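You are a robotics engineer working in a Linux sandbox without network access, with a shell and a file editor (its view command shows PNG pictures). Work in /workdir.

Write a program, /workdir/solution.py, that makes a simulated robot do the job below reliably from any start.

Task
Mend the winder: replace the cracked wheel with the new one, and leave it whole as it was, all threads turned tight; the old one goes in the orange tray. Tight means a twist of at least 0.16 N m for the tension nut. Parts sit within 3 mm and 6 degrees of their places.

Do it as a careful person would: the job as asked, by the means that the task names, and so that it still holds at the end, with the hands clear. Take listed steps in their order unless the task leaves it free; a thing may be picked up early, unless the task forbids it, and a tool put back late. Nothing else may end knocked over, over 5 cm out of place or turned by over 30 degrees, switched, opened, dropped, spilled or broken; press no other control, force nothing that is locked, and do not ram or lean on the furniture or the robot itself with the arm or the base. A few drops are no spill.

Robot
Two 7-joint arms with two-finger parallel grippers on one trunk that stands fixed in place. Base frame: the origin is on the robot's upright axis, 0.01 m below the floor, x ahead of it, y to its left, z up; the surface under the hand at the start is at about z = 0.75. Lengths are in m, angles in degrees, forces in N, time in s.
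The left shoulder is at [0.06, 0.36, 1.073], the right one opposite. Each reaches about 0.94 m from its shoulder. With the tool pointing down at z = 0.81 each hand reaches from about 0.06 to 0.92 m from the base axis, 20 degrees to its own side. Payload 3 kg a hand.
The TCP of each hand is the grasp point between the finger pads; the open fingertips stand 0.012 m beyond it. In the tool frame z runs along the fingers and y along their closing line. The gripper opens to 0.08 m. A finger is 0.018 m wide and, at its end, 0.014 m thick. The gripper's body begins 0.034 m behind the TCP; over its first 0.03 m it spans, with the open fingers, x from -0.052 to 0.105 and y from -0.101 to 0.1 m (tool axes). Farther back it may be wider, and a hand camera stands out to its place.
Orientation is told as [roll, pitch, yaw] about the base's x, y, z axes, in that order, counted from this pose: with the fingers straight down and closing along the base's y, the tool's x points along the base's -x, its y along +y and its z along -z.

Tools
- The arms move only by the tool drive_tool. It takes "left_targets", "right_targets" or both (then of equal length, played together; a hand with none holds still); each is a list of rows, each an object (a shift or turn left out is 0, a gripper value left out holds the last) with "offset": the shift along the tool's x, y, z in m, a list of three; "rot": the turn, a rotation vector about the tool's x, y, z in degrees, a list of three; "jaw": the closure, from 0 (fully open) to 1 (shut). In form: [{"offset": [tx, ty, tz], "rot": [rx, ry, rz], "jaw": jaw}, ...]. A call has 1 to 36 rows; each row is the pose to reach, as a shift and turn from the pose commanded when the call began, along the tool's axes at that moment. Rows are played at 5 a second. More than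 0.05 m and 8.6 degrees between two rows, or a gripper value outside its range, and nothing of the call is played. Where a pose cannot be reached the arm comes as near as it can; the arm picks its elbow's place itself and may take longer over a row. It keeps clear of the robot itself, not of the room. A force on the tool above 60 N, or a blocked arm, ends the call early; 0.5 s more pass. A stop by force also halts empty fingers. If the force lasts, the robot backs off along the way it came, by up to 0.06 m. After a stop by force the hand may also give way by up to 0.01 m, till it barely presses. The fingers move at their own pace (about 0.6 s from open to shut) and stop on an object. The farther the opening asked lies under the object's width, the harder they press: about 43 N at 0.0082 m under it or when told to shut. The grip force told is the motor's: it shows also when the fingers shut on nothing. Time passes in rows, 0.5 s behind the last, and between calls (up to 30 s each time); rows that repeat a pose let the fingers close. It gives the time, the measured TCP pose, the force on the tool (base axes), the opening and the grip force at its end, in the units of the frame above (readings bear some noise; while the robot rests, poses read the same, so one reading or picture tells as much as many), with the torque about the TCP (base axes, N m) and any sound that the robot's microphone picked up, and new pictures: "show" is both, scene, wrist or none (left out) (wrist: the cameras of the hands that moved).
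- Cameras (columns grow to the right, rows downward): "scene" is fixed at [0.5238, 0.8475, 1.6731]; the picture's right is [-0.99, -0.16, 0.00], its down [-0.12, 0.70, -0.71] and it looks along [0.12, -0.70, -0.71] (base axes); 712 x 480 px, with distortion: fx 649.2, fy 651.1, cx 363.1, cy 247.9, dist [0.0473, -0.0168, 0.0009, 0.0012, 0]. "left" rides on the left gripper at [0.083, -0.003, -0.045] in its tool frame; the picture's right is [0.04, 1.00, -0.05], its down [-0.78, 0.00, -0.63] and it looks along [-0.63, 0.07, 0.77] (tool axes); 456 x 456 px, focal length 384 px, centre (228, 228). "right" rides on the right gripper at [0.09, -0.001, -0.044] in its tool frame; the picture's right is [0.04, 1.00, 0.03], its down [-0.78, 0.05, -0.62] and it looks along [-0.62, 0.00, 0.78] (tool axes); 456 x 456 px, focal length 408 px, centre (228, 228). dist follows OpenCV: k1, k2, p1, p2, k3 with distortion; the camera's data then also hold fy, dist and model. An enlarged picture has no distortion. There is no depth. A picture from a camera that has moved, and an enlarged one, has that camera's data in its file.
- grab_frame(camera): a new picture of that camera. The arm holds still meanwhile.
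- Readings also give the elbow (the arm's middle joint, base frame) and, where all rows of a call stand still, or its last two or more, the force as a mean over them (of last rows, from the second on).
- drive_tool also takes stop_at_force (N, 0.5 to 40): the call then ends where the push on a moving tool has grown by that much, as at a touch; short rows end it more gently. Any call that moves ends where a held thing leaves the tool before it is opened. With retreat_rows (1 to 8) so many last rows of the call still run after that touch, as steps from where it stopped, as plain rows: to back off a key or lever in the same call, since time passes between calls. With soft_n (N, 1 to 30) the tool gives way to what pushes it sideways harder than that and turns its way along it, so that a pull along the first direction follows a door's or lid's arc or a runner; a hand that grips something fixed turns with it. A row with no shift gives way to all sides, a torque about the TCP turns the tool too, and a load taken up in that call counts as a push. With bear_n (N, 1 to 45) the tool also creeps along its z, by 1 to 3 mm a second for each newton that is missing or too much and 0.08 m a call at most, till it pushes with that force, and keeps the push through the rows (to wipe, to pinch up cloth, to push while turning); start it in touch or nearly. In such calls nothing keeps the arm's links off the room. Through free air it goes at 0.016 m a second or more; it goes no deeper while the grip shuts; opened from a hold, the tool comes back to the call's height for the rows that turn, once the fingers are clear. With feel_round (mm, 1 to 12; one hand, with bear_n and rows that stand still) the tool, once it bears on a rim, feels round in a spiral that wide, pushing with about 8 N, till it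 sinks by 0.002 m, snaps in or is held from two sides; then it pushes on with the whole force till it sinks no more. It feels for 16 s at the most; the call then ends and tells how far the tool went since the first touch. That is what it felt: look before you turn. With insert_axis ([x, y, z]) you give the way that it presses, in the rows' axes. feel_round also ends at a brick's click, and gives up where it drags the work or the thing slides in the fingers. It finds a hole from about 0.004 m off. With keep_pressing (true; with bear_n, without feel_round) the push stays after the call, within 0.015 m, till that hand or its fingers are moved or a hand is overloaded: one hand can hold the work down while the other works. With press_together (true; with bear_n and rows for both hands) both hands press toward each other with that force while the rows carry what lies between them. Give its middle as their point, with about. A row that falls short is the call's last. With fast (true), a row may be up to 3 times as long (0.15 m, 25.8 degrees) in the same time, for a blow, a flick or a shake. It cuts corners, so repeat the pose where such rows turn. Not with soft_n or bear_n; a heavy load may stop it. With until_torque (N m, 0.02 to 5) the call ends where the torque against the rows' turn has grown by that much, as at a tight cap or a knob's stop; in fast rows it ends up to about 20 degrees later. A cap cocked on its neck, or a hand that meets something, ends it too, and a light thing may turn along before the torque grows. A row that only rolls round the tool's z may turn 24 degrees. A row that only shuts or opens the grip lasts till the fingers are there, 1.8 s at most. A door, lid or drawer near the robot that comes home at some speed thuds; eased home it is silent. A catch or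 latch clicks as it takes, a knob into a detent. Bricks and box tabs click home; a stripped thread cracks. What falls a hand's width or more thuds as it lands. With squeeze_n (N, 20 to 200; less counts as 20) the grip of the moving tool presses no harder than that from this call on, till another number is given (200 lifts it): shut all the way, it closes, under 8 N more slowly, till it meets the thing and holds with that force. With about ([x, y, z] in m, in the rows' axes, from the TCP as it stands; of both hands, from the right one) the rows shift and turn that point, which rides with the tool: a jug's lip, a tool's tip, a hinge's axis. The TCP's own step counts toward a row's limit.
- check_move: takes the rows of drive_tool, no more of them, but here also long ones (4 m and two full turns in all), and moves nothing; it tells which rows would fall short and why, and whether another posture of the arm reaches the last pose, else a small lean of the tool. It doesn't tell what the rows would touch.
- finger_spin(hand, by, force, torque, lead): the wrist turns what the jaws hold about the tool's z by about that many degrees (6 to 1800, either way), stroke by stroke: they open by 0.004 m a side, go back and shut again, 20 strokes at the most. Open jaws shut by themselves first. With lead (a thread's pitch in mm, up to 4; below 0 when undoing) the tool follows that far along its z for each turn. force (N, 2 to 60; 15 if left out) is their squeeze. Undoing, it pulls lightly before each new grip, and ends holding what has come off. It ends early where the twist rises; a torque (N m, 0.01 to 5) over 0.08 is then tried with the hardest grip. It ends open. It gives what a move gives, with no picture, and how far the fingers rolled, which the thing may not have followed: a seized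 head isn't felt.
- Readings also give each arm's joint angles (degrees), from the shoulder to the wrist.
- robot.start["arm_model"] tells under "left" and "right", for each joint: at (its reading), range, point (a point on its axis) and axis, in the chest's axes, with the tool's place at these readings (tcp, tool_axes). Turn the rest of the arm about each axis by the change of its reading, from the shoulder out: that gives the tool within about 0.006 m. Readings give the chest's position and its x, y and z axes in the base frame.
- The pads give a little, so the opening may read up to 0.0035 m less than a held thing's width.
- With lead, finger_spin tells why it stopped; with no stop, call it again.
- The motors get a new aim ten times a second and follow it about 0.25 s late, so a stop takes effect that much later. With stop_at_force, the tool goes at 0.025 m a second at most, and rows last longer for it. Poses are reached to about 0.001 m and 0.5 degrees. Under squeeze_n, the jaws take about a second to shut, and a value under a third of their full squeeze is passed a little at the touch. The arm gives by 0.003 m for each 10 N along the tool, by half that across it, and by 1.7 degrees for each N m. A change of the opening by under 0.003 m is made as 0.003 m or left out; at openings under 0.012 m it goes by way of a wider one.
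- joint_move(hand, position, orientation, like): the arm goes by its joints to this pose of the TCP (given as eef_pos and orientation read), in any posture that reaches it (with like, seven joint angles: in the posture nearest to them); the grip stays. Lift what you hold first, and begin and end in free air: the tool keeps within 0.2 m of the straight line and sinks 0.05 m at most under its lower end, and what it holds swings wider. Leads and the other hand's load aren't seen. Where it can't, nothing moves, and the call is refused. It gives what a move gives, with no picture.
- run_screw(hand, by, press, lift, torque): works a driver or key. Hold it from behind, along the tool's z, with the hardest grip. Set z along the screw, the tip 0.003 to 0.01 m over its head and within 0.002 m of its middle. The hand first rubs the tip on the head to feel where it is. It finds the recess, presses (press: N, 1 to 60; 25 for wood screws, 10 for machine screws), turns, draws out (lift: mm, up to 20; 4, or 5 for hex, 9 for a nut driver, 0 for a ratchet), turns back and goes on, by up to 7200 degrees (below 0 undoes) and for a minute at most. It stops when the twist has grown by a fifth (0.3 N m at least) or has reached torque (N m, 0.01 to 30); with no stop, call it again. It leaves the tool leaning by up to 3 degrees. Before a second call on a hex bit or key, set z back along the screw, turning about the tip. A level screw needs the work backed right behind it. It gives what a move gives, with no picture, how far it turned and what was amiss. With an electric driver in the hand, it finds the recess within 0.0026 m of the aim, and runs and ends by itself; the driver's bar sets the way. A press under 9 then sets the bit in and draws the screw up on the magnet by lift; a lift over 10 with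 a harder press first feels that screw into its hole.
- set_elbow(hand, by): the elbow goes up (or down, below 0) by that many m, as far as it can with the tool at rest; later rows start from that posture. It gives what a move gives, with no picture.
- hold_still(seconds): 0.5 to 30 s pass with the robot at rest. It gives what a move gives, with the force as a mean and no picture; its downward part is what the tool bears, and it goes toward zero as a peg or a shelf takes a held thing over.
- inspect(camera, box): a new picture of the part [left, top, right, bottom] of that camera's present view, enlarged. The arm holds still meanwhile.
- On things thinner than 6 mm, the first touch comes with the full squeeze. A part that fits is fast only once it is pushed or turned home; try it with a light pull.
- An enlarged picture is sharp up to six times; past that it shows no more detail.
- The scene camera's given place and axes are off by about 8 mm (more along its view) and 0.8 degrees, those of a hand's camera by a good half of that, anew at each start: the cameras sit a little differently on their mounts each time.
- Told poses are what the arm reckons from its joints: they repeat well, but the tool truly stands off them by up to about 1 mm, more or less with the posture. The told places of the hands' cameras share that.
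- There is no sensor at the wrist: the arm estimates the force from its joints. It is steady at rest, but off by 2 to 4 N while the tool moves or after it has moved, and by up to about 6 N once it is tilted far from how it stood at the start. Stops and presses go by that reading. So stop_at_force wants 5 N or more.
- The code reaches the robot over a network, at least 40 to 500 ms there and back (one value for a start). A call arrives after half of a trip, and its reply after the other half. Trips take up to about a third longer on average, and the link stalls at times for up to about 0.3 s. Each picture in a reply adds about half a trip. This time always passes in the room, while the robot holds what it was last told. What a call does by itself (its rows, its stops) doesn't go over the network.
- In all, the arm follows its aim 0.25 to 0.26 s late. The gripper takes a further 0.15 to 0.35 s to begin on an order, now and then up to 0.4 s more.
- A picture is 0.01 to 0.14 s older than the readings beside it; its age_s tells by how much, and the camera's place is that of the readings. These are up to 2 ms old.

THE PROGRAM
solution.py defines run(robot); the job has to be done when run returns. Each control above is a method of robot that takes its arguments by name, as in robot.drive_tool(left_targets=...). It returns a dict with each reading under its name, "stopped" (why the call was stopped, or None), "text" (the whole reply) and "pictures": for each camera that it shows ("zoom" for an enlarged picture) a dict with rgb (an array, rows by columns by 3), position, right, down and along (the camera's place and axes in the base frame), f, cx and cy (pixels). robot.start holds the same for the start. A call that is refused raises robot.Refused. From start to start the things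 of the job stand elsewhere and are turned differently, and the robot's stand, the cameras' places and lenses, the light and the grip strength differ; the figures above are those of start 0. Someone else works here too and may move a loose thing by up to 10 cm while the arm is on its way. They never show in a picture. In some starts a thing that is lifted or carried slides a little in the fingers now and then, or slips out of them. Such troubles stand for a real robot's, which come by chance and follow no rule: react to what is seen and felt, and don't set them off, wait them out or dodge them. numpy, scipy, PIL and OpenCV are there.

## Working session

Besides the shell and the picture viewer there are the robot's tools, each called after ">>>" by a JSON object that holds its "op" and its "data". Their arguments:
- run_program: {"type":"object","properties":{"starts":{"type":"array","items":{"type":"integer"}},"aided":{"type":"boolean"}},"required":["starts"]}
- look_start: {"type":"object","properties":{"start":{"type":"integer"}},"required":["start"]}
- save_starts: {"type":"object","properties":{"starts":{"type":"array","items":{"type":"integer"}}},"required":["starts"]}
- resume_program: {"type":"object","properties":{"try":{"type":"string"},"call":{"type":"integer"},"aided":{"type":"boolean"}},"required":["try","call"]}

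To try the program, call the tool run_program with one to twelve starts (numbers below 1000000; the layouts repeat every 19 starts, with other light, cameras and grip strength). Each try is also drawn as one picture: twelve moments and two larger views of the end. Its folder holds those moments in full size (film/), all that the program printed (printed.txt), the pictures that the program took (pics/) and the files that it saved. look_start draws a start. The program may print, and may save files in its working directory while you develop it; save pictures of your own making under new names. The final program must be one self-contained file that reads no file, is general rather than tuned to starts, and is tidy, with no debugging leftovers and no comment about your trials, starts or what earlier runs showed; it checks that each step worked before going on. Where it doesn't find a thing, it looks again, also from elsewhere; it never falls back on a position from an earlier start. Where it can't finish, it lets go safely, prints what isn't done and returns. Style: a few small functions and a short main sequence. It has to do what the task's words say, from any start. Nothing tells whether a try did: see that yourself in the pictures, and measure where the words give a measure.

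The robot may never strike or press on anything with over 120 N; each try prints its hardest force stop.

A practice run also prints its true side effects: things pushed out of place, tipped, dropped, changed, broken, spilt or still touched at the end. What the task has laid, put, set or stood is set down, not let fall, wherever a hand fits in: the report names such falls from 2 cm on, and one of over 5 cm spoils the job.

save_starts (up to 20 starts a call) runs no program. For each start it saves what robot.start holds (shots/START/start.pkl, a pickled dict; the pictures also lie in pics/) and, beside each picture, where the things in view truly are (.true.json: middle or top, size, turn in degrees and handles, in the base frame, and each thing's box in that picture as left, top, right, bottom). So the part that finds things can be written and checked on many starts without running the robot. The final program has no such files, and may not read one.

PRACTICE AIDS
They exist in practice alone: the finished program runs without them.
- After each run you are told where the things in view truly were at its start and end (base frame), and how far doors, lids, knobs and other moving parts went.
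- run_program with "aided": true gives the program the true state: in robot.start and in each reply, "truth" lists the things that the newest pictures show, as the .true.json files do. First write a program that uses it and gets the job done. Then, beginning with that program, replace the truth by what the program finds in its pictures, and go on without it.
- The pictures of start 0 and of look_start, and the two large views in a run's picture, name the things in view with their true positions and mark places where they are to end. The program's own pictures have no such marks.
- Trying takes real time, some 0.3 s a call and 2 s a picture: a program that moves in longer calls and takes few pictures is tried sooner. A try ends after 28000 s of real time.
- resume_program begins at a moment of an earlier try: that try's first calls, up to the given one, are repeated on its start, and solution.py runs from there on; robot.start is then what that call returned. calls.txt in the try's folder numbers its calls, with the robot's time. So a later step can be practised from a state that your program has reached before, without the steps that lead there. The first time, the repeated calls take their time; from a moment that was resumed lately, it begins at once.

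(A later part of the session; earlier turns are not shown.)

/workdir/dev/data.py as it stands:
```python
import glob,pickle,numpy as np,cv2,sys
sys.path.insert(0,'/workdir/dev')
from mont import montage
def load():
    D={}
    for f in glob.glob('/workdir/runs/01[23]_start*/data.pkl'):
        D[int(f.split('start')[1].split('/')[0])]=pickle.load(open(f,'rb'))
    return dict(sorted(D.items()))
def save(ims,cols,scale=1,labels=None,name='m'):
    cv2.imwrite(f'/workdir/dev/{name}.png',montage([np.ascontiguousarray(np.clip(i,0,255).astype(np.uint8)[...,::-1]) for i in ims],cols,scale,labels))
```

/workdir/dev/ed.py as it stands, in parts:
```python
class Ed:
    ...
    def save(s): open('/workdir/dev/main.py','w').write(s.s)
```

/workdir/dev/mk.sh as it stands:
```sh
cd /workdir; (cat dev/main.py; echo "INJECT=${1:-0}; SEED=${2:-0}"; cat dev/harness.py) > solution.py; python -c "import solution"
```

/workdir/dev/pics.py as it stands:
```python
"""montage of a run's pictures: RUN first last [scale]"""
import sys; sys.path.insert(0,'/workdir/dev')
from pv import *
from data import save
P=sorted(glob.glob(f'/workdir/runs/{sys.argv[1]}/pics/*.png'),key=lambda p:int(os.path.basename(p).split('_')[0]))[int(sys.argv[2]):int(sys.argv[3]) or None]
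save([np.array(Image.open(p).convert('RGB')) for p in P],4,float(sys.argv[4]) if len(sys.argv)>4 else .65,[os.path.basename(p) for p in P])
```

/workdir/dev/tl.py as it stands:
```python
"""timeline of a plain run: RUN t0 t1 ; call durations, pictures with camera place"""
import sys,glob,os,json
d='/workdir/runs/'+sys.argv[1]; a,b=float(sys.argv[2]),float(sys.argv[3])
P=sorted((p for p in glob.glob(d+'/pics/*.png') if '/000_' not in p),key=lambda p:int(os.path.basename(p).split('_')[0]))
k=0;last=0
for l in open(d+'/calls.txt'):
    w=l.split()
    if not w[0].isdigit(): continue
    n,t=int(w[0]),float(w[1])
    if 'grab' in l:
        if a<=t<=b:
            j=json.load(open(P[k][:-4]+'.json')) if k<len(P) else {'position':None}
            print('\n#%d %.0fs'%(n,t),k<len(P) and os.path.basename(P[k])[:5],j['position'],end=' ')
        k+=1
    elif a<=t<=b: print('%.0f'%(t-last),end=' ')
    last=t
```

>>> {"op": "run_program", "data": {"starts": [180,181,182,183,184,185,186,187,188,189,190,191]}}

```text
start 180: the program ran to its end; ended at 899 s after 390 calls; force stops 0; side effects: none; picture: runs/051_start180/film.png
truly, at the start (base frame, m): bobbin winder middle [0.603, 0.007, 0.787], turned -91.0 degrees; new wheel middle [0.634, -0.146, 0.744], turned -168.0 degrees; pressure disc middle [0.603, 0.007, 0.805], turned -91.0 degrees; tension spring middle [0.603, 0.007, 0.817], turned -91.0 degrees; tension nut middle [0.603, 0.007, 0.834], turned -91.0 degrees; cracked wheel middle [0.603, 0.007, 0.794], turned -91.0 degrees; orange tray top [0.639, 0.209, 0.742], turned -74.0 degrees; orange tray middle [0.639, 0.209, 0.75], turned -74.0 degrees; binding nut middle [0.604, 0.432, 0.762], turned -107.0 degrees; binding strip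 middle [0.713, 0.398, 0.759], turned -107.0 degrees; card rest middle [0.676, 0.454, 0.746], turned -107.0 degrees; cream cotton swatch middle [0.63, 0.514, 0.756], turned -107.0 degrees; purple lining swatch middle [0.771, 0.47, 0.756], turned -107.0 degrees; leaflet middle [0.879, 0.054, 0.875], turned -93.0 degrees
truly, at the end (base frame, m): bobbin winder middle [0.603, 0.011, 0.787], turned -90.0 degrees; new wheel middle [0.604, 0.011, 0.794], turned 96.0 degrees; pressure disc middle [0.604, 0.011, 0.805], turned -89.0 degrees; tension spring middle [0.603, 0.011, 0.817], turned -91.0 degrees; tension nut middle [0.603, 0.011, 0.834], turned -73.0 degrees; cracked wheel middle [0.642, 0.207, 0.748], turned -74.0 degrees; orange tray top [0.639, 0.209, 0.742], turned -74.0 degrees

start 181: the program ran to its end; ended at 837 s after 408 calls; force stops 0; side effects: none; picture: runs/051_start181/film.png
truly, at the start (base frame, m): bobbin winder middle [0.772, -0.076, 0.793], turned -110.0 degrees; new wheel middle [0.774, -0.246, 0.746], turned 125.0 degrees; pressure disc middle [0.772, -0.076, 0.812], turned -110.0 degrees; tension spring middle [0.772, -0.076, 0.826], turned -110.0 degrees; tension nut middle [0.772, -0.076, 0.844], turned -110.0 degrees; cracked wheel middle [0.772, -0.076, 0.801], turned -110.0 degrees; orange tray top [0.744, 0.141, 0.743], turned -71.0 degrees; binding nut middle [0.674, 0.33, 0.762], turned -120.0 degrees; orange tray middle [0.744, 0.141, 0.751], turned -71.0 degrees; binding strip middle [0.779, 0.27, 0.759], turned -120.0 degrees; card rest middle [0.753, 0.337, 0.747], turned -120.0 degrees; cream cotton swatch middle [0.719, 0.409, 0.756], turned -120.0 degrees; purple lining swatch middle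 [0.856, 0.331, 0.756], turned -120.0 degrees
truly, at the end (base frame, m): bobbin winder middle [0.771, -0.078, 0.793], turned -110.0 degrees; new wheel middle [0.771, -0.078, 0.801], turned 21.0 degrees; pressure disc middle [0.772, -0.078, 0.812], turned -121.0 degrees; tension spring middle [0.771, -0.078, 0.826], turned -111.0 degrees; tension nut middle [0.771, -0.078, 0.844], turned 178.0 degrees; cracked wheel middle [0.748, 0.138, 0.75], turned -101.0 degrees; orange tray top [0.744, 0.141, 0.743], turned -71.0 degrees

start 182: the program ran to its end; ended at 1054 s after 523 calls; force stops 1, the hardest at 60 N; side effects: none; picture: runs/051_start182/film.png
truly, at the start (base frame, m): bobbin winder middle [0.723, -0.009, 0.781], turned -93.0 degrees; new wheel middle [0.845, 0.081, 0.737], turned 155.0 degrees; pressure disc middle [0.723, -0.009, 0.799], turned -93.0 degrees; tension spring middle [0.723, -0.009, 0.812], turned -93.0 degrees; tension nut middle [0.723, -0.009, 0.829], turned -93.0 degrees; cracked wheel middle [0.723, -0.009, 0.788], turned -93.0 degrees; orange tray top [0.766, 0.177, 0.734], turned -81.0 degrees; binding nut middle [0.718, 0.357, 0.753], turned -123.0 degrees; orange tray middle [0.766, 0.177, 0.742], turned -81.0 degrees; binding strip middle [0.815, 0.293, 0.75], turned -123.0 degrees; cream cotton swatch middle [0.769, 0.433, 0.748], turned -123.0 degrees; card rest middle [0.796, 0.361, 0.738], turned -123.0 degrees
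truly, at the end (base frame, m): bobbin winder middle [0.72, -0.009, 0.781], turned -93.0 degrees; new wheel middle [0.721, -0.009, 0.788], turned -177.0 degrees; pressure disc middle [0.721, -0.009, 0.799], turned -89.0 degrees; tension spring middle [0.721, -0.008, 0.812], turned -88.0 degrees; tension nut middle [0.72, -0.009, 0.829], turned -116.0 degrees; cracked wheel middle [0.768, 0.176, 0.741], turned -117.0 degrees; orange tray top [0.768, 0.177, 0.734], turned -81.0 degrees

start 183: the program ran to its end; ended at 761 s after 388 calls; force stops 0; side effects: none; picture: runs/051_start183/film.png
truly, at the start (base frame, m): bobbin winder middle [0.677, -0.276, 0.795], turned -74.0 degrees; new wheel middle [0.621, -0.498, 0.751], turned -136.0 degrees; pressure disc middle [0.677, -0.276, 0.813], turned -74.0 degrees; tension spring middle [0.677, -0.276, 0.826], turned -74.0 degrees; tension nut middle [0.677, -0.276, 0.843], turned -74.0 degrees; cracked wheel middle [0.677, -0.276, 0.802], turned -74.0 degrees; orange tray top [0.666, -0.041, 0.748], turned -87.0 degrees; orange tray middle [0.666, -0.041, 0.756], turned -87.0 degrees; binding nut middle [0.697, 0.127, 0.767], turned -100.0 degrees; binding strip middle [0.823, 0.105, 0.765], turned -100.0 degrees; cream cotton swatch middle [0.713, 0.217, 0.762], turned -100.0 degrees; card rest middle [0.773, 0.16, 0.752], turned -100.0 degrees; purple lining swatch middle [0.876, 0.189, 0.762], turned -100.0 degrees
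truly, at the end (base frame, m): bobbin winder middle [0.677, -0.275, 0.795], turned -74.0 degrees; new wheel middle [0.677, -0.276, 0.802], turned -110.0 degrees; pressure disc middle [0.677, -0.276, 0.813], turned -60.0 degrees; tension spring middle [0.676, -0.275, 0.826], turned -73.0 degrees; tension nut middle [0.677, -0.275, 0.843], turned -104.0 degrees
The pressure disc slipped and is fetched again.

start 184: the program ran to its end; ended at 938 s after 464 calls; force stops 0; side effects: none; picture: runs/051_start184/film.png
truly, at the start (base frame, m): bobbin winder middle [0.734, 0.078, 0.802], turned -122.0 degrees; new wheel middle [0.728, -0.102, 0.755], turned 180.0 degrees; pressure disc middle [0.734, 0.078, 0.821], turned -122.0 degrees; tension spring middle [0.734, 0.078, 0.835], turned -122.0 degrees; tension nut middle [0.734, 0.078, 0.854], turned -122.0 degrees; cracked wheel middle [0.734, 0.078, 0.81], turned -122.0 degrees; orange tray top [0.574, 0.15, 0.752], turned -167.0 degrees; cone holder middle [0.592, -0.351, 0.765], turned -59.0 degrees; orange tray middle [0.574, 0.15, 0.761], turned -167.0 degrees; cone holder middle [0.739, -0.401, 0.765], turned -96.0 degrees; binding nut middle [0.698, 0.471, 0.77], turned -94.0 degrees
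truly, at the end (base frame, m): bobbin winder middle [0.735, 0.077, 0.802], turned -123.0 degrees; new wheel middle [0.735, 0.078, 0.81], turned 162.0 degrees; pressure disc middle [0.736, 0.077, 0.821], turned -122.0 degrees; tension spring middle [0.736, 0.077, 0.835], turned -130.0 degrees; tension nut middle [0.735, 0.077, 0.854], turned -42.0 degrees; cracked wheel middle [0.578, 0.147, 0.759], turned -123.0 degrees; orange tray top [0.574, 0.149, 0.752], turned -167.0 degrees; cone pad middle [0.525, -0.553, 0.752], turned -105.0 degrees; cone pad middle [0.548, -0.466, 0.752], turned -105.0 degrees; cone holder middle [0.592, -0.351, 0.765], turned -59.0 degrees; cone pad middle [0.635, -0.489, 0.752], turned -105.0 degrees

start 185: the program ran to its end; ended at 750 s after 388 calls; force stops 0; side effects: none; picture: runs/051_start185/film.png
truly, at the start (base frame, m): bobbin winder middle [0.703, 0.151, 0.799], turned -114.0 degrees; new wheel middle [0.597, 0.002, 0.753], turned -11.0 degrees; pressure disc middle [0.703, 0.151, 0.818], turned -114.0 degrees; tension spring middle [0.703, 0.151, 0.832], turned -114.0 degrees; tension nut middle [0.703, 0.151, 0.85], turned -114.0 degrees; cracked wheel middle [0.703, 0.151, 0.807], turned -114.0 degrees; orange tray top [0.581, 0.376, 0.75], turned -70.0 degrees; orange tray middle [0.581, 0.376, 0.759], turned -70.0 degrees; binding nut middle [0.54, 0.57, 0.769], turned -121.0 degrees; binding strip middle [0.643, 0.507, 0.766], turned -121.0 degrees; card rest middle [0.618, 0.571, 0.754], turned -121.0 degrees; cream cotton swatch middle [0.584, 0.641, 0.763], turned -121.0 degrees; purple lining swatch middle [0.717, 0.56, 0.763], turned -121.0 degrees
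truly, at the end (base frame, m): bobbin winder middle [0.703, 0.15, 0.799], turned -114.0 degrees; new wheel middle [0.703, 0.15, 0.807], turned -79.0 degrees; pressure disc middle [0.703, 0.15, 0.818], turned -135.0 degrees; tension spring middle [0.703, 0.15, 0.832], turned -119.0 degrees; tension nut middle [0.703, 0.15, 0.85], turned 34.0 degrees; cracked wheel middle [0.586, 0.375, 0.757], turned -84.0 degrees; orange tray top [0.582, 0.376, 0.75], turned -70.0 degrees; binding nut middle [0.54, 0.57, 0.769], turned -121.0 degrees; orange tray middle [0.582, 0.376, 0.759], turned -70.0 degrees; cream cotton swatch middle [0.584, 0.641, 0.763], turned -121.0 degrees; binding strip middle [0.643, 0.507, 0.766], turned -121.0 degrees; card rest middle [0.618, 0.571, 0.754], turned -121.0 degrees
The pressure disc slipped and is fetched again.

start 186: the program ran to its end; ended at 875 s after 463 calls; force stops 0; side effects: none; picture: runs/051_start186/film.png
truly, at the start (base frame, m): bobbin winder middle [0.702, 0.011, 0.801], turned -81.0 degrees; new wheel middle [0.724, -0.228, 0.755], turned 31.0 degrees; pressure disc middle [0.702, 0.011, 0.82], turned -81.0 degrees; tension spring middle [0.702, 0.011, 0.834], turned -81.0 degrees; tension nut middle [0.702, 0.011, 0.852], turned -81.0 degrees; cracked wheel middle [0.702, 0.011, 0.809], turned -81.0 degrees; orange tray top [0.692, 0.235, 0.752], turned -97.0 degrees; orange tray middle [0.692, 0.235, 0.76], turned -97.0 degrees; binding nut middle [0.646, 0.364, 0.77], turned -56.0 degrees; cream cotton swatch middle [0.592, 0.444, 0.764], turned -56.0 degrees; binding strip middle [0.741, 0.43, 0.767], turned -56.0 degrees; card rest middle [0.671, 0.439, 0.755], turned -56.0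 degrees; leaflet middle [0.919, 0.101, 0.871], turned -79.0 degrees; purple lining swatch middle [0.716, 0.528, 0.764], turned -56.0 degrees
truly, at the end (base frame, m): bobbin winder middle [0.702, 0.011, 0.801], turned -81.0 degrees; new wheel middle [0.702, 0.011, 0.809], turned -6.0 degrees; pressure disc middle [0.702, 0.01, 0.82], turned -80.0 degrees; tension spring middle [0.702, 0.01, 0.834], turned -4.0 degrees; tension nut middle [0.702, 0.011, 0.852], turned 24.0 degrees; cracked wheel middle [0.697, 0.233, 0.759], turned -115.0 degrees; orange tray top [0.693, 0.235, 0.752], turned -97.0 degrees; cream cotton swatch middle [0.592, 0.444, 0.764], turned -56.0 degrees; binding nut middle [0.646, 0.364, 0.77], turned -56.0 degrees
The tension spring slipped and is fetched again.
The tension spring slipped and is fetched again.

start 187: the program ran to its end; ended at 987 s after 462 calls; force stops 0; side effects: none; picture: runs/051_start187/film.png
truly, at the start (base frame, m): bobbin winder middle [0.555, -0.003, 0.786], turned -54.0 degrees; new wheel middle [0.73, -0.199, 0.741], turned 94.0 degrees; pressure disc middle [0.555, -0.003, 0.805], turned -54.0 degrees; tension nut middle [0.555, -0.003, 0.836], turned -54.0 degrees; cracked wheel middle [0.555, -0.003, 0.794], turned -54.0 degrees; orange tray top [0.561, 0.184, 0.738], turned -81.0 degrees; orange tray middle [0.561, 0.184, 0.746], turned -81.0 degrees; binding strip middle [0.624, 0.436, 0.754], turned -82.0 degrees; binding nut middle [0.504, 0.418, 0.757], turned -82.0 degrees; card rest middle [0.563, 0.47, 0.742], turned -82.0 degrees; purple lining swatch middle [0.647, 0.525, 0.752], turned -82.0 degrees; leaflet middle [0.883, -0.021, 0.86], turned -92.0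 degrees; cream cotton swatch middle [0.492, 0.502, 0.752], turned -82.0 degrees
truly, at the end (base frame, m): bobbin winder middle [0.555, -0.002, 0.786], turned -54.0 degrees; new wheel middle [0.555, -0.002, 0.794], turned -38.0 degrees; pressure disc middle [0.554, -0.002, 0.805], turned -55.0 degrees; tension spring middle [0.555, -0.001, 0.819], turned -143.0 degrees; tension nut middle [0.555, -0.002, 0.836], turned 45.0 degrees; cracked wheel middle [0.564, 0.181, 0.744], turned -40.0 degrees; orange tray top [0.561, 0.184, 0.738], turned -81.0 degrees; cream cotton swatch middle [0.492, 0.502, 0.752], turned -82.0 degrees; binding nut middle [0.504, 0.418, 0.757], turned -82.0 degrees; card rest middle [0.563, 0.47, 0.742], turned -82.0 degrees; binding strip middle [0.624, 0.436, 0.754], turned -82.0 degrees
The tension spring slipped and is fetched again.

start 188: the program ran to its end; ended at 783 s after 399 calls; force stops 0; side effects: none; picture: runs/051_start188/film.png
truly, at the start (base frame, m): bobbin winder middle [0.767, -0.038, 0.794], turned -83.0 degrees; new wheel middle [0.78, -0.175, 0.751], turned -114.0 degrees; pressure disc middle [0.767, -0.038, 0.812], turned -83.0 degrees; tension spring middle [0.767, -0.038, 0.825], turned -83.0 degrees; tension nut middle [0.767, -0.038, 0.842], turned -83.0 degrees; cracked wheel middle [0.767, -0.038, 0.801], turned -83.0 degrees; orange tray top [0.751, 0.156, 0.748], turned -84.0 degrees; binding nut middle [0.736, 0.332, 0.766], turned -83.0 degrees; cream cotton swatch middle [0.726, 0.419, 0.761], turned -83.0 degrees; orange tray middle [0.751, 0.156, 0.758], turned -84.0 degrees; card rest middle [0.794, 0.383, 0.752], turned -83.0 degrees; binding strip middle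 [0.853, 0.346, 0.763], turned -83.0 degrees
truly, at the end (base frame, m): bobbin winder middle [0.768, -0.038, 0.794], turned -82.0 degrees; new wheel middle [0.768, -0.038, 0.801], turned 174.0 degrees; pressure disc middle [0.768, -0.038, 0.812], turned -81.0 degrees; tension spring middle [0.767, -0.038, 0.825], turned -88.0 degrees; tension nut middle [0.768, -0.038, 0.842], turned -151.0 degrees; cracked wheel middle [0.759, 0.154, 0.755], turned -101.0 degrees; orange tray top [0.751, 0.156, 0.749], turned -84.0 degrees

start 189: the program ran to its end; ended at 857 s after 365 calls; force stops 0; side effects: none; picture: runs/051_start189/film.png
truly, at the start (base frame, m): bobbin winder middle [0.554, -0.115, 0.8], turned -81.0 degrees; new wheel middle [0.458, -0.052, 0.755], turned 40.0 degrees; pressure disc middle [0.554, -0.115, 0.818], turned -81.0 degrees; tension spring middle [0.554, -0.115, 0.831], turned -81.0 degrees; tension nut middle [0.554, -0.115, 0.848], turned -81.0 degrees; cracked wheel middle [0.554, -0.115, 0.807], turned -81.0 degrees; orange tray top [0.586, 0.111, 0.753], turned -98.0 degrees; orange tray middle [0.586, 0.111, 0.762], turned -98.0 degrees; cone holder middle [0.564, -0.402, 0.765], turned -132.0 degrees; cone pad middle [0.567, -0.507, 0.753], turned -95.0 degrees
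truly, at the end (base frame, m): bobbin winder middle [0.554, -0.115, 0.8], turned -81.0 degrees; new wheel middle [0.555, -0.115, 0.807], turned 21.0 degrees; pressure disc middle [0.555, -0.115, 0.818], turned -78.0 degrees; tension nut middle [0.554, -0.115, 0.848], turned -38.0 degrees; cracked wheel middle [0.59, 0.114, 0.759], turned -89.0 degrees; orange tray top [0.586, 0.111, 0.753], turned -98.0 degrees; binding nut middle [0.593, 0.492, 0.773], turned -103.0 degrees; cone holder middle [0.564, -0.402, 0.765], turned -132.0 degrees; cone pad middle [0.567, -0.507, 0.753], turned -95.0 degrees; cone pad middle [0.559, -0.596, 0.753], turned -95.0 degrees; cream cotton swatch middle [0.613, 0.574, 0.768], turned -103.0 degrees

start 190: the program ran to its end; ended at 845 s after 416 calls; force stops 0; side effects: none; picture: runs/051_start190/film.png
truly, at the start (base frame, m): bobbin winder middle [0.659, -0.044, 0.796], turned -59.0 degrees; new wheel middle [0.712, -0.176, 0.756], turned -62.0 degrees; pressure disc middle [0.659, -0.044, 0.813], turned -59.0 degrees; tension spring middle [0.659, -0.044, 0.825], turned -59.0 degrees; tension nut middle [0.659, -0.044, 0.841], turned -59.0 degrees; cracked wheel middle [0.659, -0.044, 0.803], turned -59.0 degrees; orange tray top [0.67, 0.192, 0.754], turned -114.0 degrees; orange tray middle [0.67, 0.192, 0.762], turned -114.0 degrees; binding nut middle [0.699, 0.396, 0.774], turned -104.0 degrees; cone holder middle [0.64, -0.536, 0.766], turned -71.0 degrees; binding strip middle [0.81, 0.369, 0.771], turned -104.0 degrees; card rest middle [0.77, 0.428, 0.758], turned -104.0 degrees; cream cotton swatch middle [0.722, 0.488, 0.768], turned -104.0 degrees; cone holder middle [0.753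, -0.513, 0.766], turned -81.0 degrees
truly, at the end (base frame, m): bobbin winder middle [0.66, -0.044, 0.796], turned -59.0 degrees; new wheel middle [0.66, -0.043, 0.803], turned -110.0 degrees; pressure disc middle [0.66, -0.043, 0.813], turned -58.0 degrees; tension spring middle [0.66, -0.044, 0.825], turned 145.0 degrees; tension nut middle [0.66, -0.044, 0.841], turned -103.0 degrees; cracked wheel middle [0.674, 0.192, 0.76], turned -47.0 degrees; orange tray top [0.67, 0.192, 0.754], turned -114.0 degrees; cone holder middle [0.64, -0.536, 0.766], turned -71.0 degrees
The tension spring slipped and is fetched again.

start 191: the program ran to its end; ended at 968 s after 441 calls; force stops 0; side effects: none; picture: runs/051_start191/film.png
truly, at the start (base frame, m): bobbin winder middle [0.738, -0.065, 0.792], turned -111.0 degrees; new wheel middle [0.505, 0.0, 0.75], turned -137.0 degrees; pressure disc middle [0.738, -0.065, 0.809], turned -111.0 degrees; tension spring middle [0.738, -0.065, 0.822], turned -111.0 degrees; tension nut middle [0.738, -0.065, 0.838], turned -111.0 degrees; cracked wheel middle [0.738, -0.065, 0.799], turned -111.0 degrees; orange tray top [0.59, 0.22, 0.748], turned -87.0 degrees; orange tray middle [0.59, 0.22, 0.757], turned -87.0 degrees; binding nut middle [0.507, 0.451, 0.768], turned -122.0 degrees; card rest middle [0.589, 0.452, 0.752], turned -122.0 degrees; purple lining swatch middle [0.693, 0.439, 0.763], turned -122.0 degrees; cream cotton swatch middle [0.556, 0.526, 0.763], turned -122.0 degrees; cone holder middle [0.744, -0.432, 0.76], turned -113.0 degrees
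truly, at the end (base frame, m): bobbin winder middle [0.739, -0.065, 0.792], turned -111.0 degrees; new wheel middle [0.739, -0.065, 0.799], turned 158.0 degrees; pressure disc middle [0.739, -0.065, 0.809], turned -171.0 degrees; tension spring middle [0.737, -0.064, 0.822], turned -112.0 degrees; tension nut middle [0.739, -0.065, 0.838], turned -63.0 degrees; cracked wheel middle [0.594, 0.218, 0.754], turned -82.0 degrees; orange tray top [0.59, 0.22, 0.748], turned -87.0 degrees; binding nut middle [0.507, 0.451, 0.768], turned -122.0 degrees; cream cotton swatch middle [0.556, 0.526, 0.763], turned -122.0 degrees; card rest middle [0.589, 0.452, 0.752], turned -122.0 degrees; binding strip middle [0.613, 0.384, 0.765], turned -122.0 degrees
```

```bash
cd /workdir; cmp solution.py dev/main_051.py; python - <<'E'
from PIL import Image
import glob,os
a=Image.open(sorted(glob.glob('runs/051_start183/film/*'))[-1]).convert('RGB')
b=Image.open(max(glob.glob('runs/051_start189/pics/*.png'),key=lambda p:int(os.path.basename(p).split('_')[0]))).convert('RGB').resize((400,400))
m=Image.new('RGB',(1040,400)); m.paste(a,(0,0)); m.paste(b,(640,0)); m.save('dev/m.png')
E
python dev/tl.py 051_start182 385 1060 | cut -c1-600 | sed 's/\[.*\]//' | tr '\n' ' '
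```

```text
2  #209 387s 246_l  4  #211 391s 248_l  2  #213 393s 250_l  5 1  #216 400s 253_l  1 2  #219 403s 256_l  5 2 2 2  #224 413s 262_l  2 2 6 2 2 2  #231 427s 269_l  1  #233 429s 271_l  2  #235 431s 274_l  5 1  #238 438s 277_l  1 2  #241 441s 280_l  5 2 2 1 2 1 2 6 2 1  #252 465s 292_l  1  #254 466s 294_l  2 1 6 5 1  #260 482s 301_r  1 2  #263 485s 304_r  5 2 2 2  #268 496s 309_r  1 8 4 2 1 2 2 2  #277 518s 319_r  1 2  #280 521s 322_r  5 2 2 2  #285 532s 327_r  2 6 6 2 1 2 3 2  #294 555s 337_r  1 2  #297 558s 340_r  5 2 2 3  #302 570s 346_r  2 8 2 2 1 3 2 1 3 2 1 2 2 1  #317 603s 362_r  1  #319 604s 364_r  2  #321 606s 366_r  5 2 2 2  #326 618s 371_r  3 6 1 2 2 1 6 1 1  #336 641s 382_r  1  #338 642s 384_r  3 2  #341 647s 387_r  3 6 1 1 6 1 1 1  #350 669s 396_r  1  #352 671s 398_r  3 2  #355 676s 402_r  3 6 1 1 8 1  #362 697s 409_r  1  #364 699s 411_r  3 3 2 6 2 2  #371 716s 419_r  1  #373 717s 421_r  2 1 1  #377 722s 425_r  1  #379 723s 427_r  2  #381 725s 429_r  5 1 2 3  #386 737s 434_r  3 6 2 1 6 1 1 1 1 2 3 1 2 1 8 4 2 3 1 2 1 10 5 2 3 1 2 1 9 4 2 3 1 2 1 8 5 2 3 1 2 1 8 6 2 3 1 2 1 9 5 1 3 1 2 1 1 1 1 1 1 1 1 1 1 1 1 1 1 1 1 8 4 2 3 1 2 1 9 4 1 3 1 2 2 1 1 1 1 1 1 1 1 1 1 1 1 1 1 1 8 4 2 3 1 2 1 6 1 2 1 2 2 1 1 1 1 1 1 1 2 1 6  #510 1028s 564_r  2 2 6 2 1 1 1  #518 1044s 573_r  3  #520 1047s 575_r  1 4 1  
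```

View /workdir/dev/m.png

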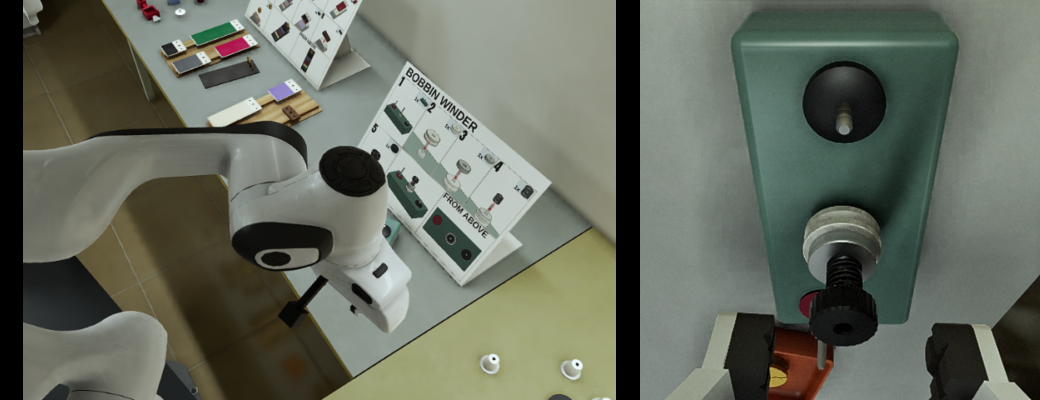

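```bash
cd /workdir && sh dev/mk.sh && python dev/pics.py 051_start183 -3 0 .7
```

```text
(no output)
```

View /workdir/dev/m.png

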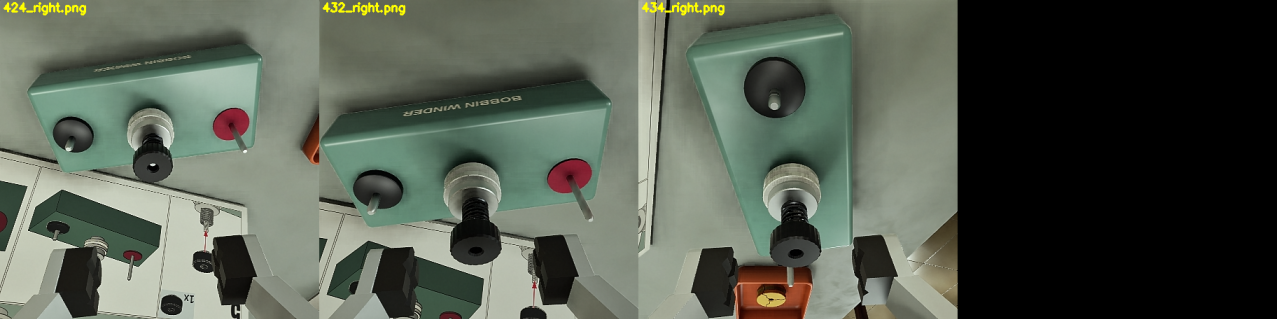

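>>> {"op": "run_program", "data": {"starts": [182,201,220,239]}}

```text
start 182: the program ran to its end; ended at 912 s after 430 calls; force stops 0; side effects: none; picture: runs/052_start182/film.png
truly, at the start (base frame, m): bobbin winder middle [0.723, -0.009, 0.781], turned -93.0 degrees; new wheel middle [0.845, 0.081, 0.737], turned 155.0 degrees; pressure disc middle [0.723, -0.009, 0.799], turned -93.0 degrees; tension spring middle [0.723, -0.009, 0.812], turned -93.0 degrees; tension nut middle [0.723, -0.009, 0.829], turned -93.0 degrees; cracked wheel middle [0.723, -0.009, 0.788], turned -93.0 degrees; orange tray top [0.766, 0.177, 0.734], turned -81.0 degrees; binding nut middle [0.718, 0.357, 0.753], turned -123.0 degrees; orange tray middle [0.766, 0.177, 0.742], turned -81.0 degrees; binding strip middle [0.815, 0.293, 0.75], turned -123.0 degrees; cream cotton swatch middle [0.769, 0.433, 0.748], turned -123.0 degrees; card rest middle [0.796, 0.361, 0.738], turned -123.0 degrees
truly, at the end (base frame, m): bobbin winder middle [0.722, -0.009, 0.781], turned -93.0 degrees; new wheel middle [0.722, -0.009, 0.788], turned -177.0 degrees; pressure disc middle [0.722, -0.009, 0.799], turned -92.0 degrees; tension spring middle [0.721, -0.008, 0.812], turned -93.0 degrees; tension nut middle [0.722, -0.009, 0.829], turned -79.0 degrees; cracked wheel middle [0.769, 0.176, 0.741], turned -115.0 degrees; orange tray top [0.766, 0.177, 0.734], turned -81.0 degrees

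start 201: the program ran to its end; ended at 1071 s after 545 calls; force stops 0; side effects: none; picture: runs/052_start201/film.png
truly, at the start (base frame, m): bobbin winder middle [0.723, -0.009, 0.781], turned -93.0 degrees; new wheel middle [0.845, 0.081, 0.737], turned 155.0 degrees; pressure disc middle [0.723, -0.009, 0.799], turned -93.0 degrees; tension spring middle [0.723, -0.009, 0.812], turned -93.0 degrees; tension nut middle [0.723, -0.009, 0.829], turned -93.0 degrees; cracked wheel middle [0.723, -0.009, 0.788], turned -93.0 degrees; orange tray top [0.766, 0.177, 0.734], turned -81.0 degrees; binding nut middle [0.718, 0.357, 0.753], turned -123.0 degrees; orange tray middle [0.766, 0.177, 0.742], turned -81.0 degrees; cream cotton swatch middle [0.769, 0.433, 0.748], turned -123.0 degrees; binding strip middle [0.815, 0.293, 0.75], turned -123.0 degrees; card rest middle [0.796, 0.361, 0.738], turned -123.0 degrees; cone holder middle [0.835, -0.516, 0.746], turned -82.0 degrees
truly, at the end (base frame, m): bobbin winder middle [0.724, -0.009, 0.781], turned -93.0 degrees; new wheel middle [0.724, -0.008, 0.788], turned -177.0 degrees; pressure disc middle [0.724, -0.009, 0.799], turned -79.0 degrees; tension spring middle [0.724, -0.009, 0.812], turned -78.0 degrees; tension nut middle [0.724, -0.009, 0.829], turned -79.0 degrees; cracked wheel middle [0.769, 0.175, 0.741], turned -49.0 degrees; orange tray top [0.766, 0.177, 0.734], turned -81.0 degrees
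The pressure disc slipped and is fetched again.

start 220: the program ran to its end; ended at 993 s after 525 calls; force stops 0; side effects: none; picture: runs/052_start220/film.png
truly, at the start (base frame, m): bobbin winder middle [0.723, -0.009, 0.781], turned -93.0 degrees; new wheel middle [0.845, 0.081, 0.737], turned 155.0 degrees; pressure disc middle [0.723, -0.009, 0.799], turned -93.0 degrees; tension spring middle [0.723, -0.009, 0.812], turned -93.0 degrees; tension nut middle [0.723, -0.009, 0.829], turned -93.0 degrees; cracked wheel middle [0.723, -0.009, 0.788], turned -93.0 degrees; orange tray top [0.766, 0.177, 0.734], turned -81.0 degrees; binding nut middle [0.718, 0.357, 0.753], turned -123.0 degrees; orange tray middle [0.766, 0.177, 0.742], turned -81.0 degrees; binding strip middle [0.815, 0.293, 0.75], turned -123.0 degrees; card rest middle [0.796, 0.36, 0.738], turned -123.0 degrees; cream cotton swatch middle [0.769, 0.433, 0.748], turned -123.0 degrees; purple lining swatch middle [0.893, 0.351, 0.748], turned -123.0 degrees
truly, at the end (base frame, m): bobbin winder middle [0.727, -0.007, 0.781], turned -93.0 degrees; new wheel middle [0.727, -0.006, 0.788], turned 122.0 degrees; pressure disc middle [0.727, -0.007, 0.799], turned -90.0 degrees; tension spring middle [0.728, -0.006, 0.812], turned -140.0 degrees; tension nut middle [0.727, -0.007, 0.829], turned 31.0 degrees; cracked wheel middle [0.772, 0.175, 0.741], turned -100.0 degrees; orange tray top [0.767, 0.177, 0.734], turned -81.0 degrees
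The tension nut slipped and is fetched again.
The tension spring slipped and is fetched again.

start 239: the program ran to its end; ended at 1470 s after 707 calls; force stops 0; side effects: none; picture: runs/052_start239/film.png
truly, at the start (base frame, m): bobbin winder middle [0.723, -0.009, 0.781], turned -93.0 degrees; new wheel middle [0.845, 0.081, 0.737], turned 155.0 degrees; pressure disc middle [0.723, -0.009, 0.799], turned -93.0 degrees; tension spring middle [0.723, -0.009, 0.812], turned -93.0 degrees; tension nut middle [0.723, -0.009, 0.829], turned -93.0 degrees; cracked wheel middle [0.723, -0.009, 0.788], turned -93.0 degrees; orange tray top [0.766, 0.177, 0.734], turned -81.0 degrees; binding nut middle [0.718, 0.357, 0.753], turned -123.0 degrees; orange tray middle [0.766, 0.177, 0.742], turned -81.0 degrees
truly, at the end (base frame, m): bobbin winder middle [0.725, -0.009, 0.781], turned -91.0 degrees; new wheel middle [0.726, -0.01, 0.788], turned -128.0 degrees; pressure disc middle [0.726, -0.01, 0.799], turned -96.0 degrees; tension spring middle [0.726, -0.01, 0.812], turned -88.0 degrees; tension nut middle [0.725, -0.009, 0.829], turned -77.0 degrees; cracked wheel middle [0.77, 0.176, 0.741], turned -104.0 degrees; orange tray top [0.766, 0.177, 0.734], turned -81.0 degrees
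The cracked wheel slipped and is fetched again.
```

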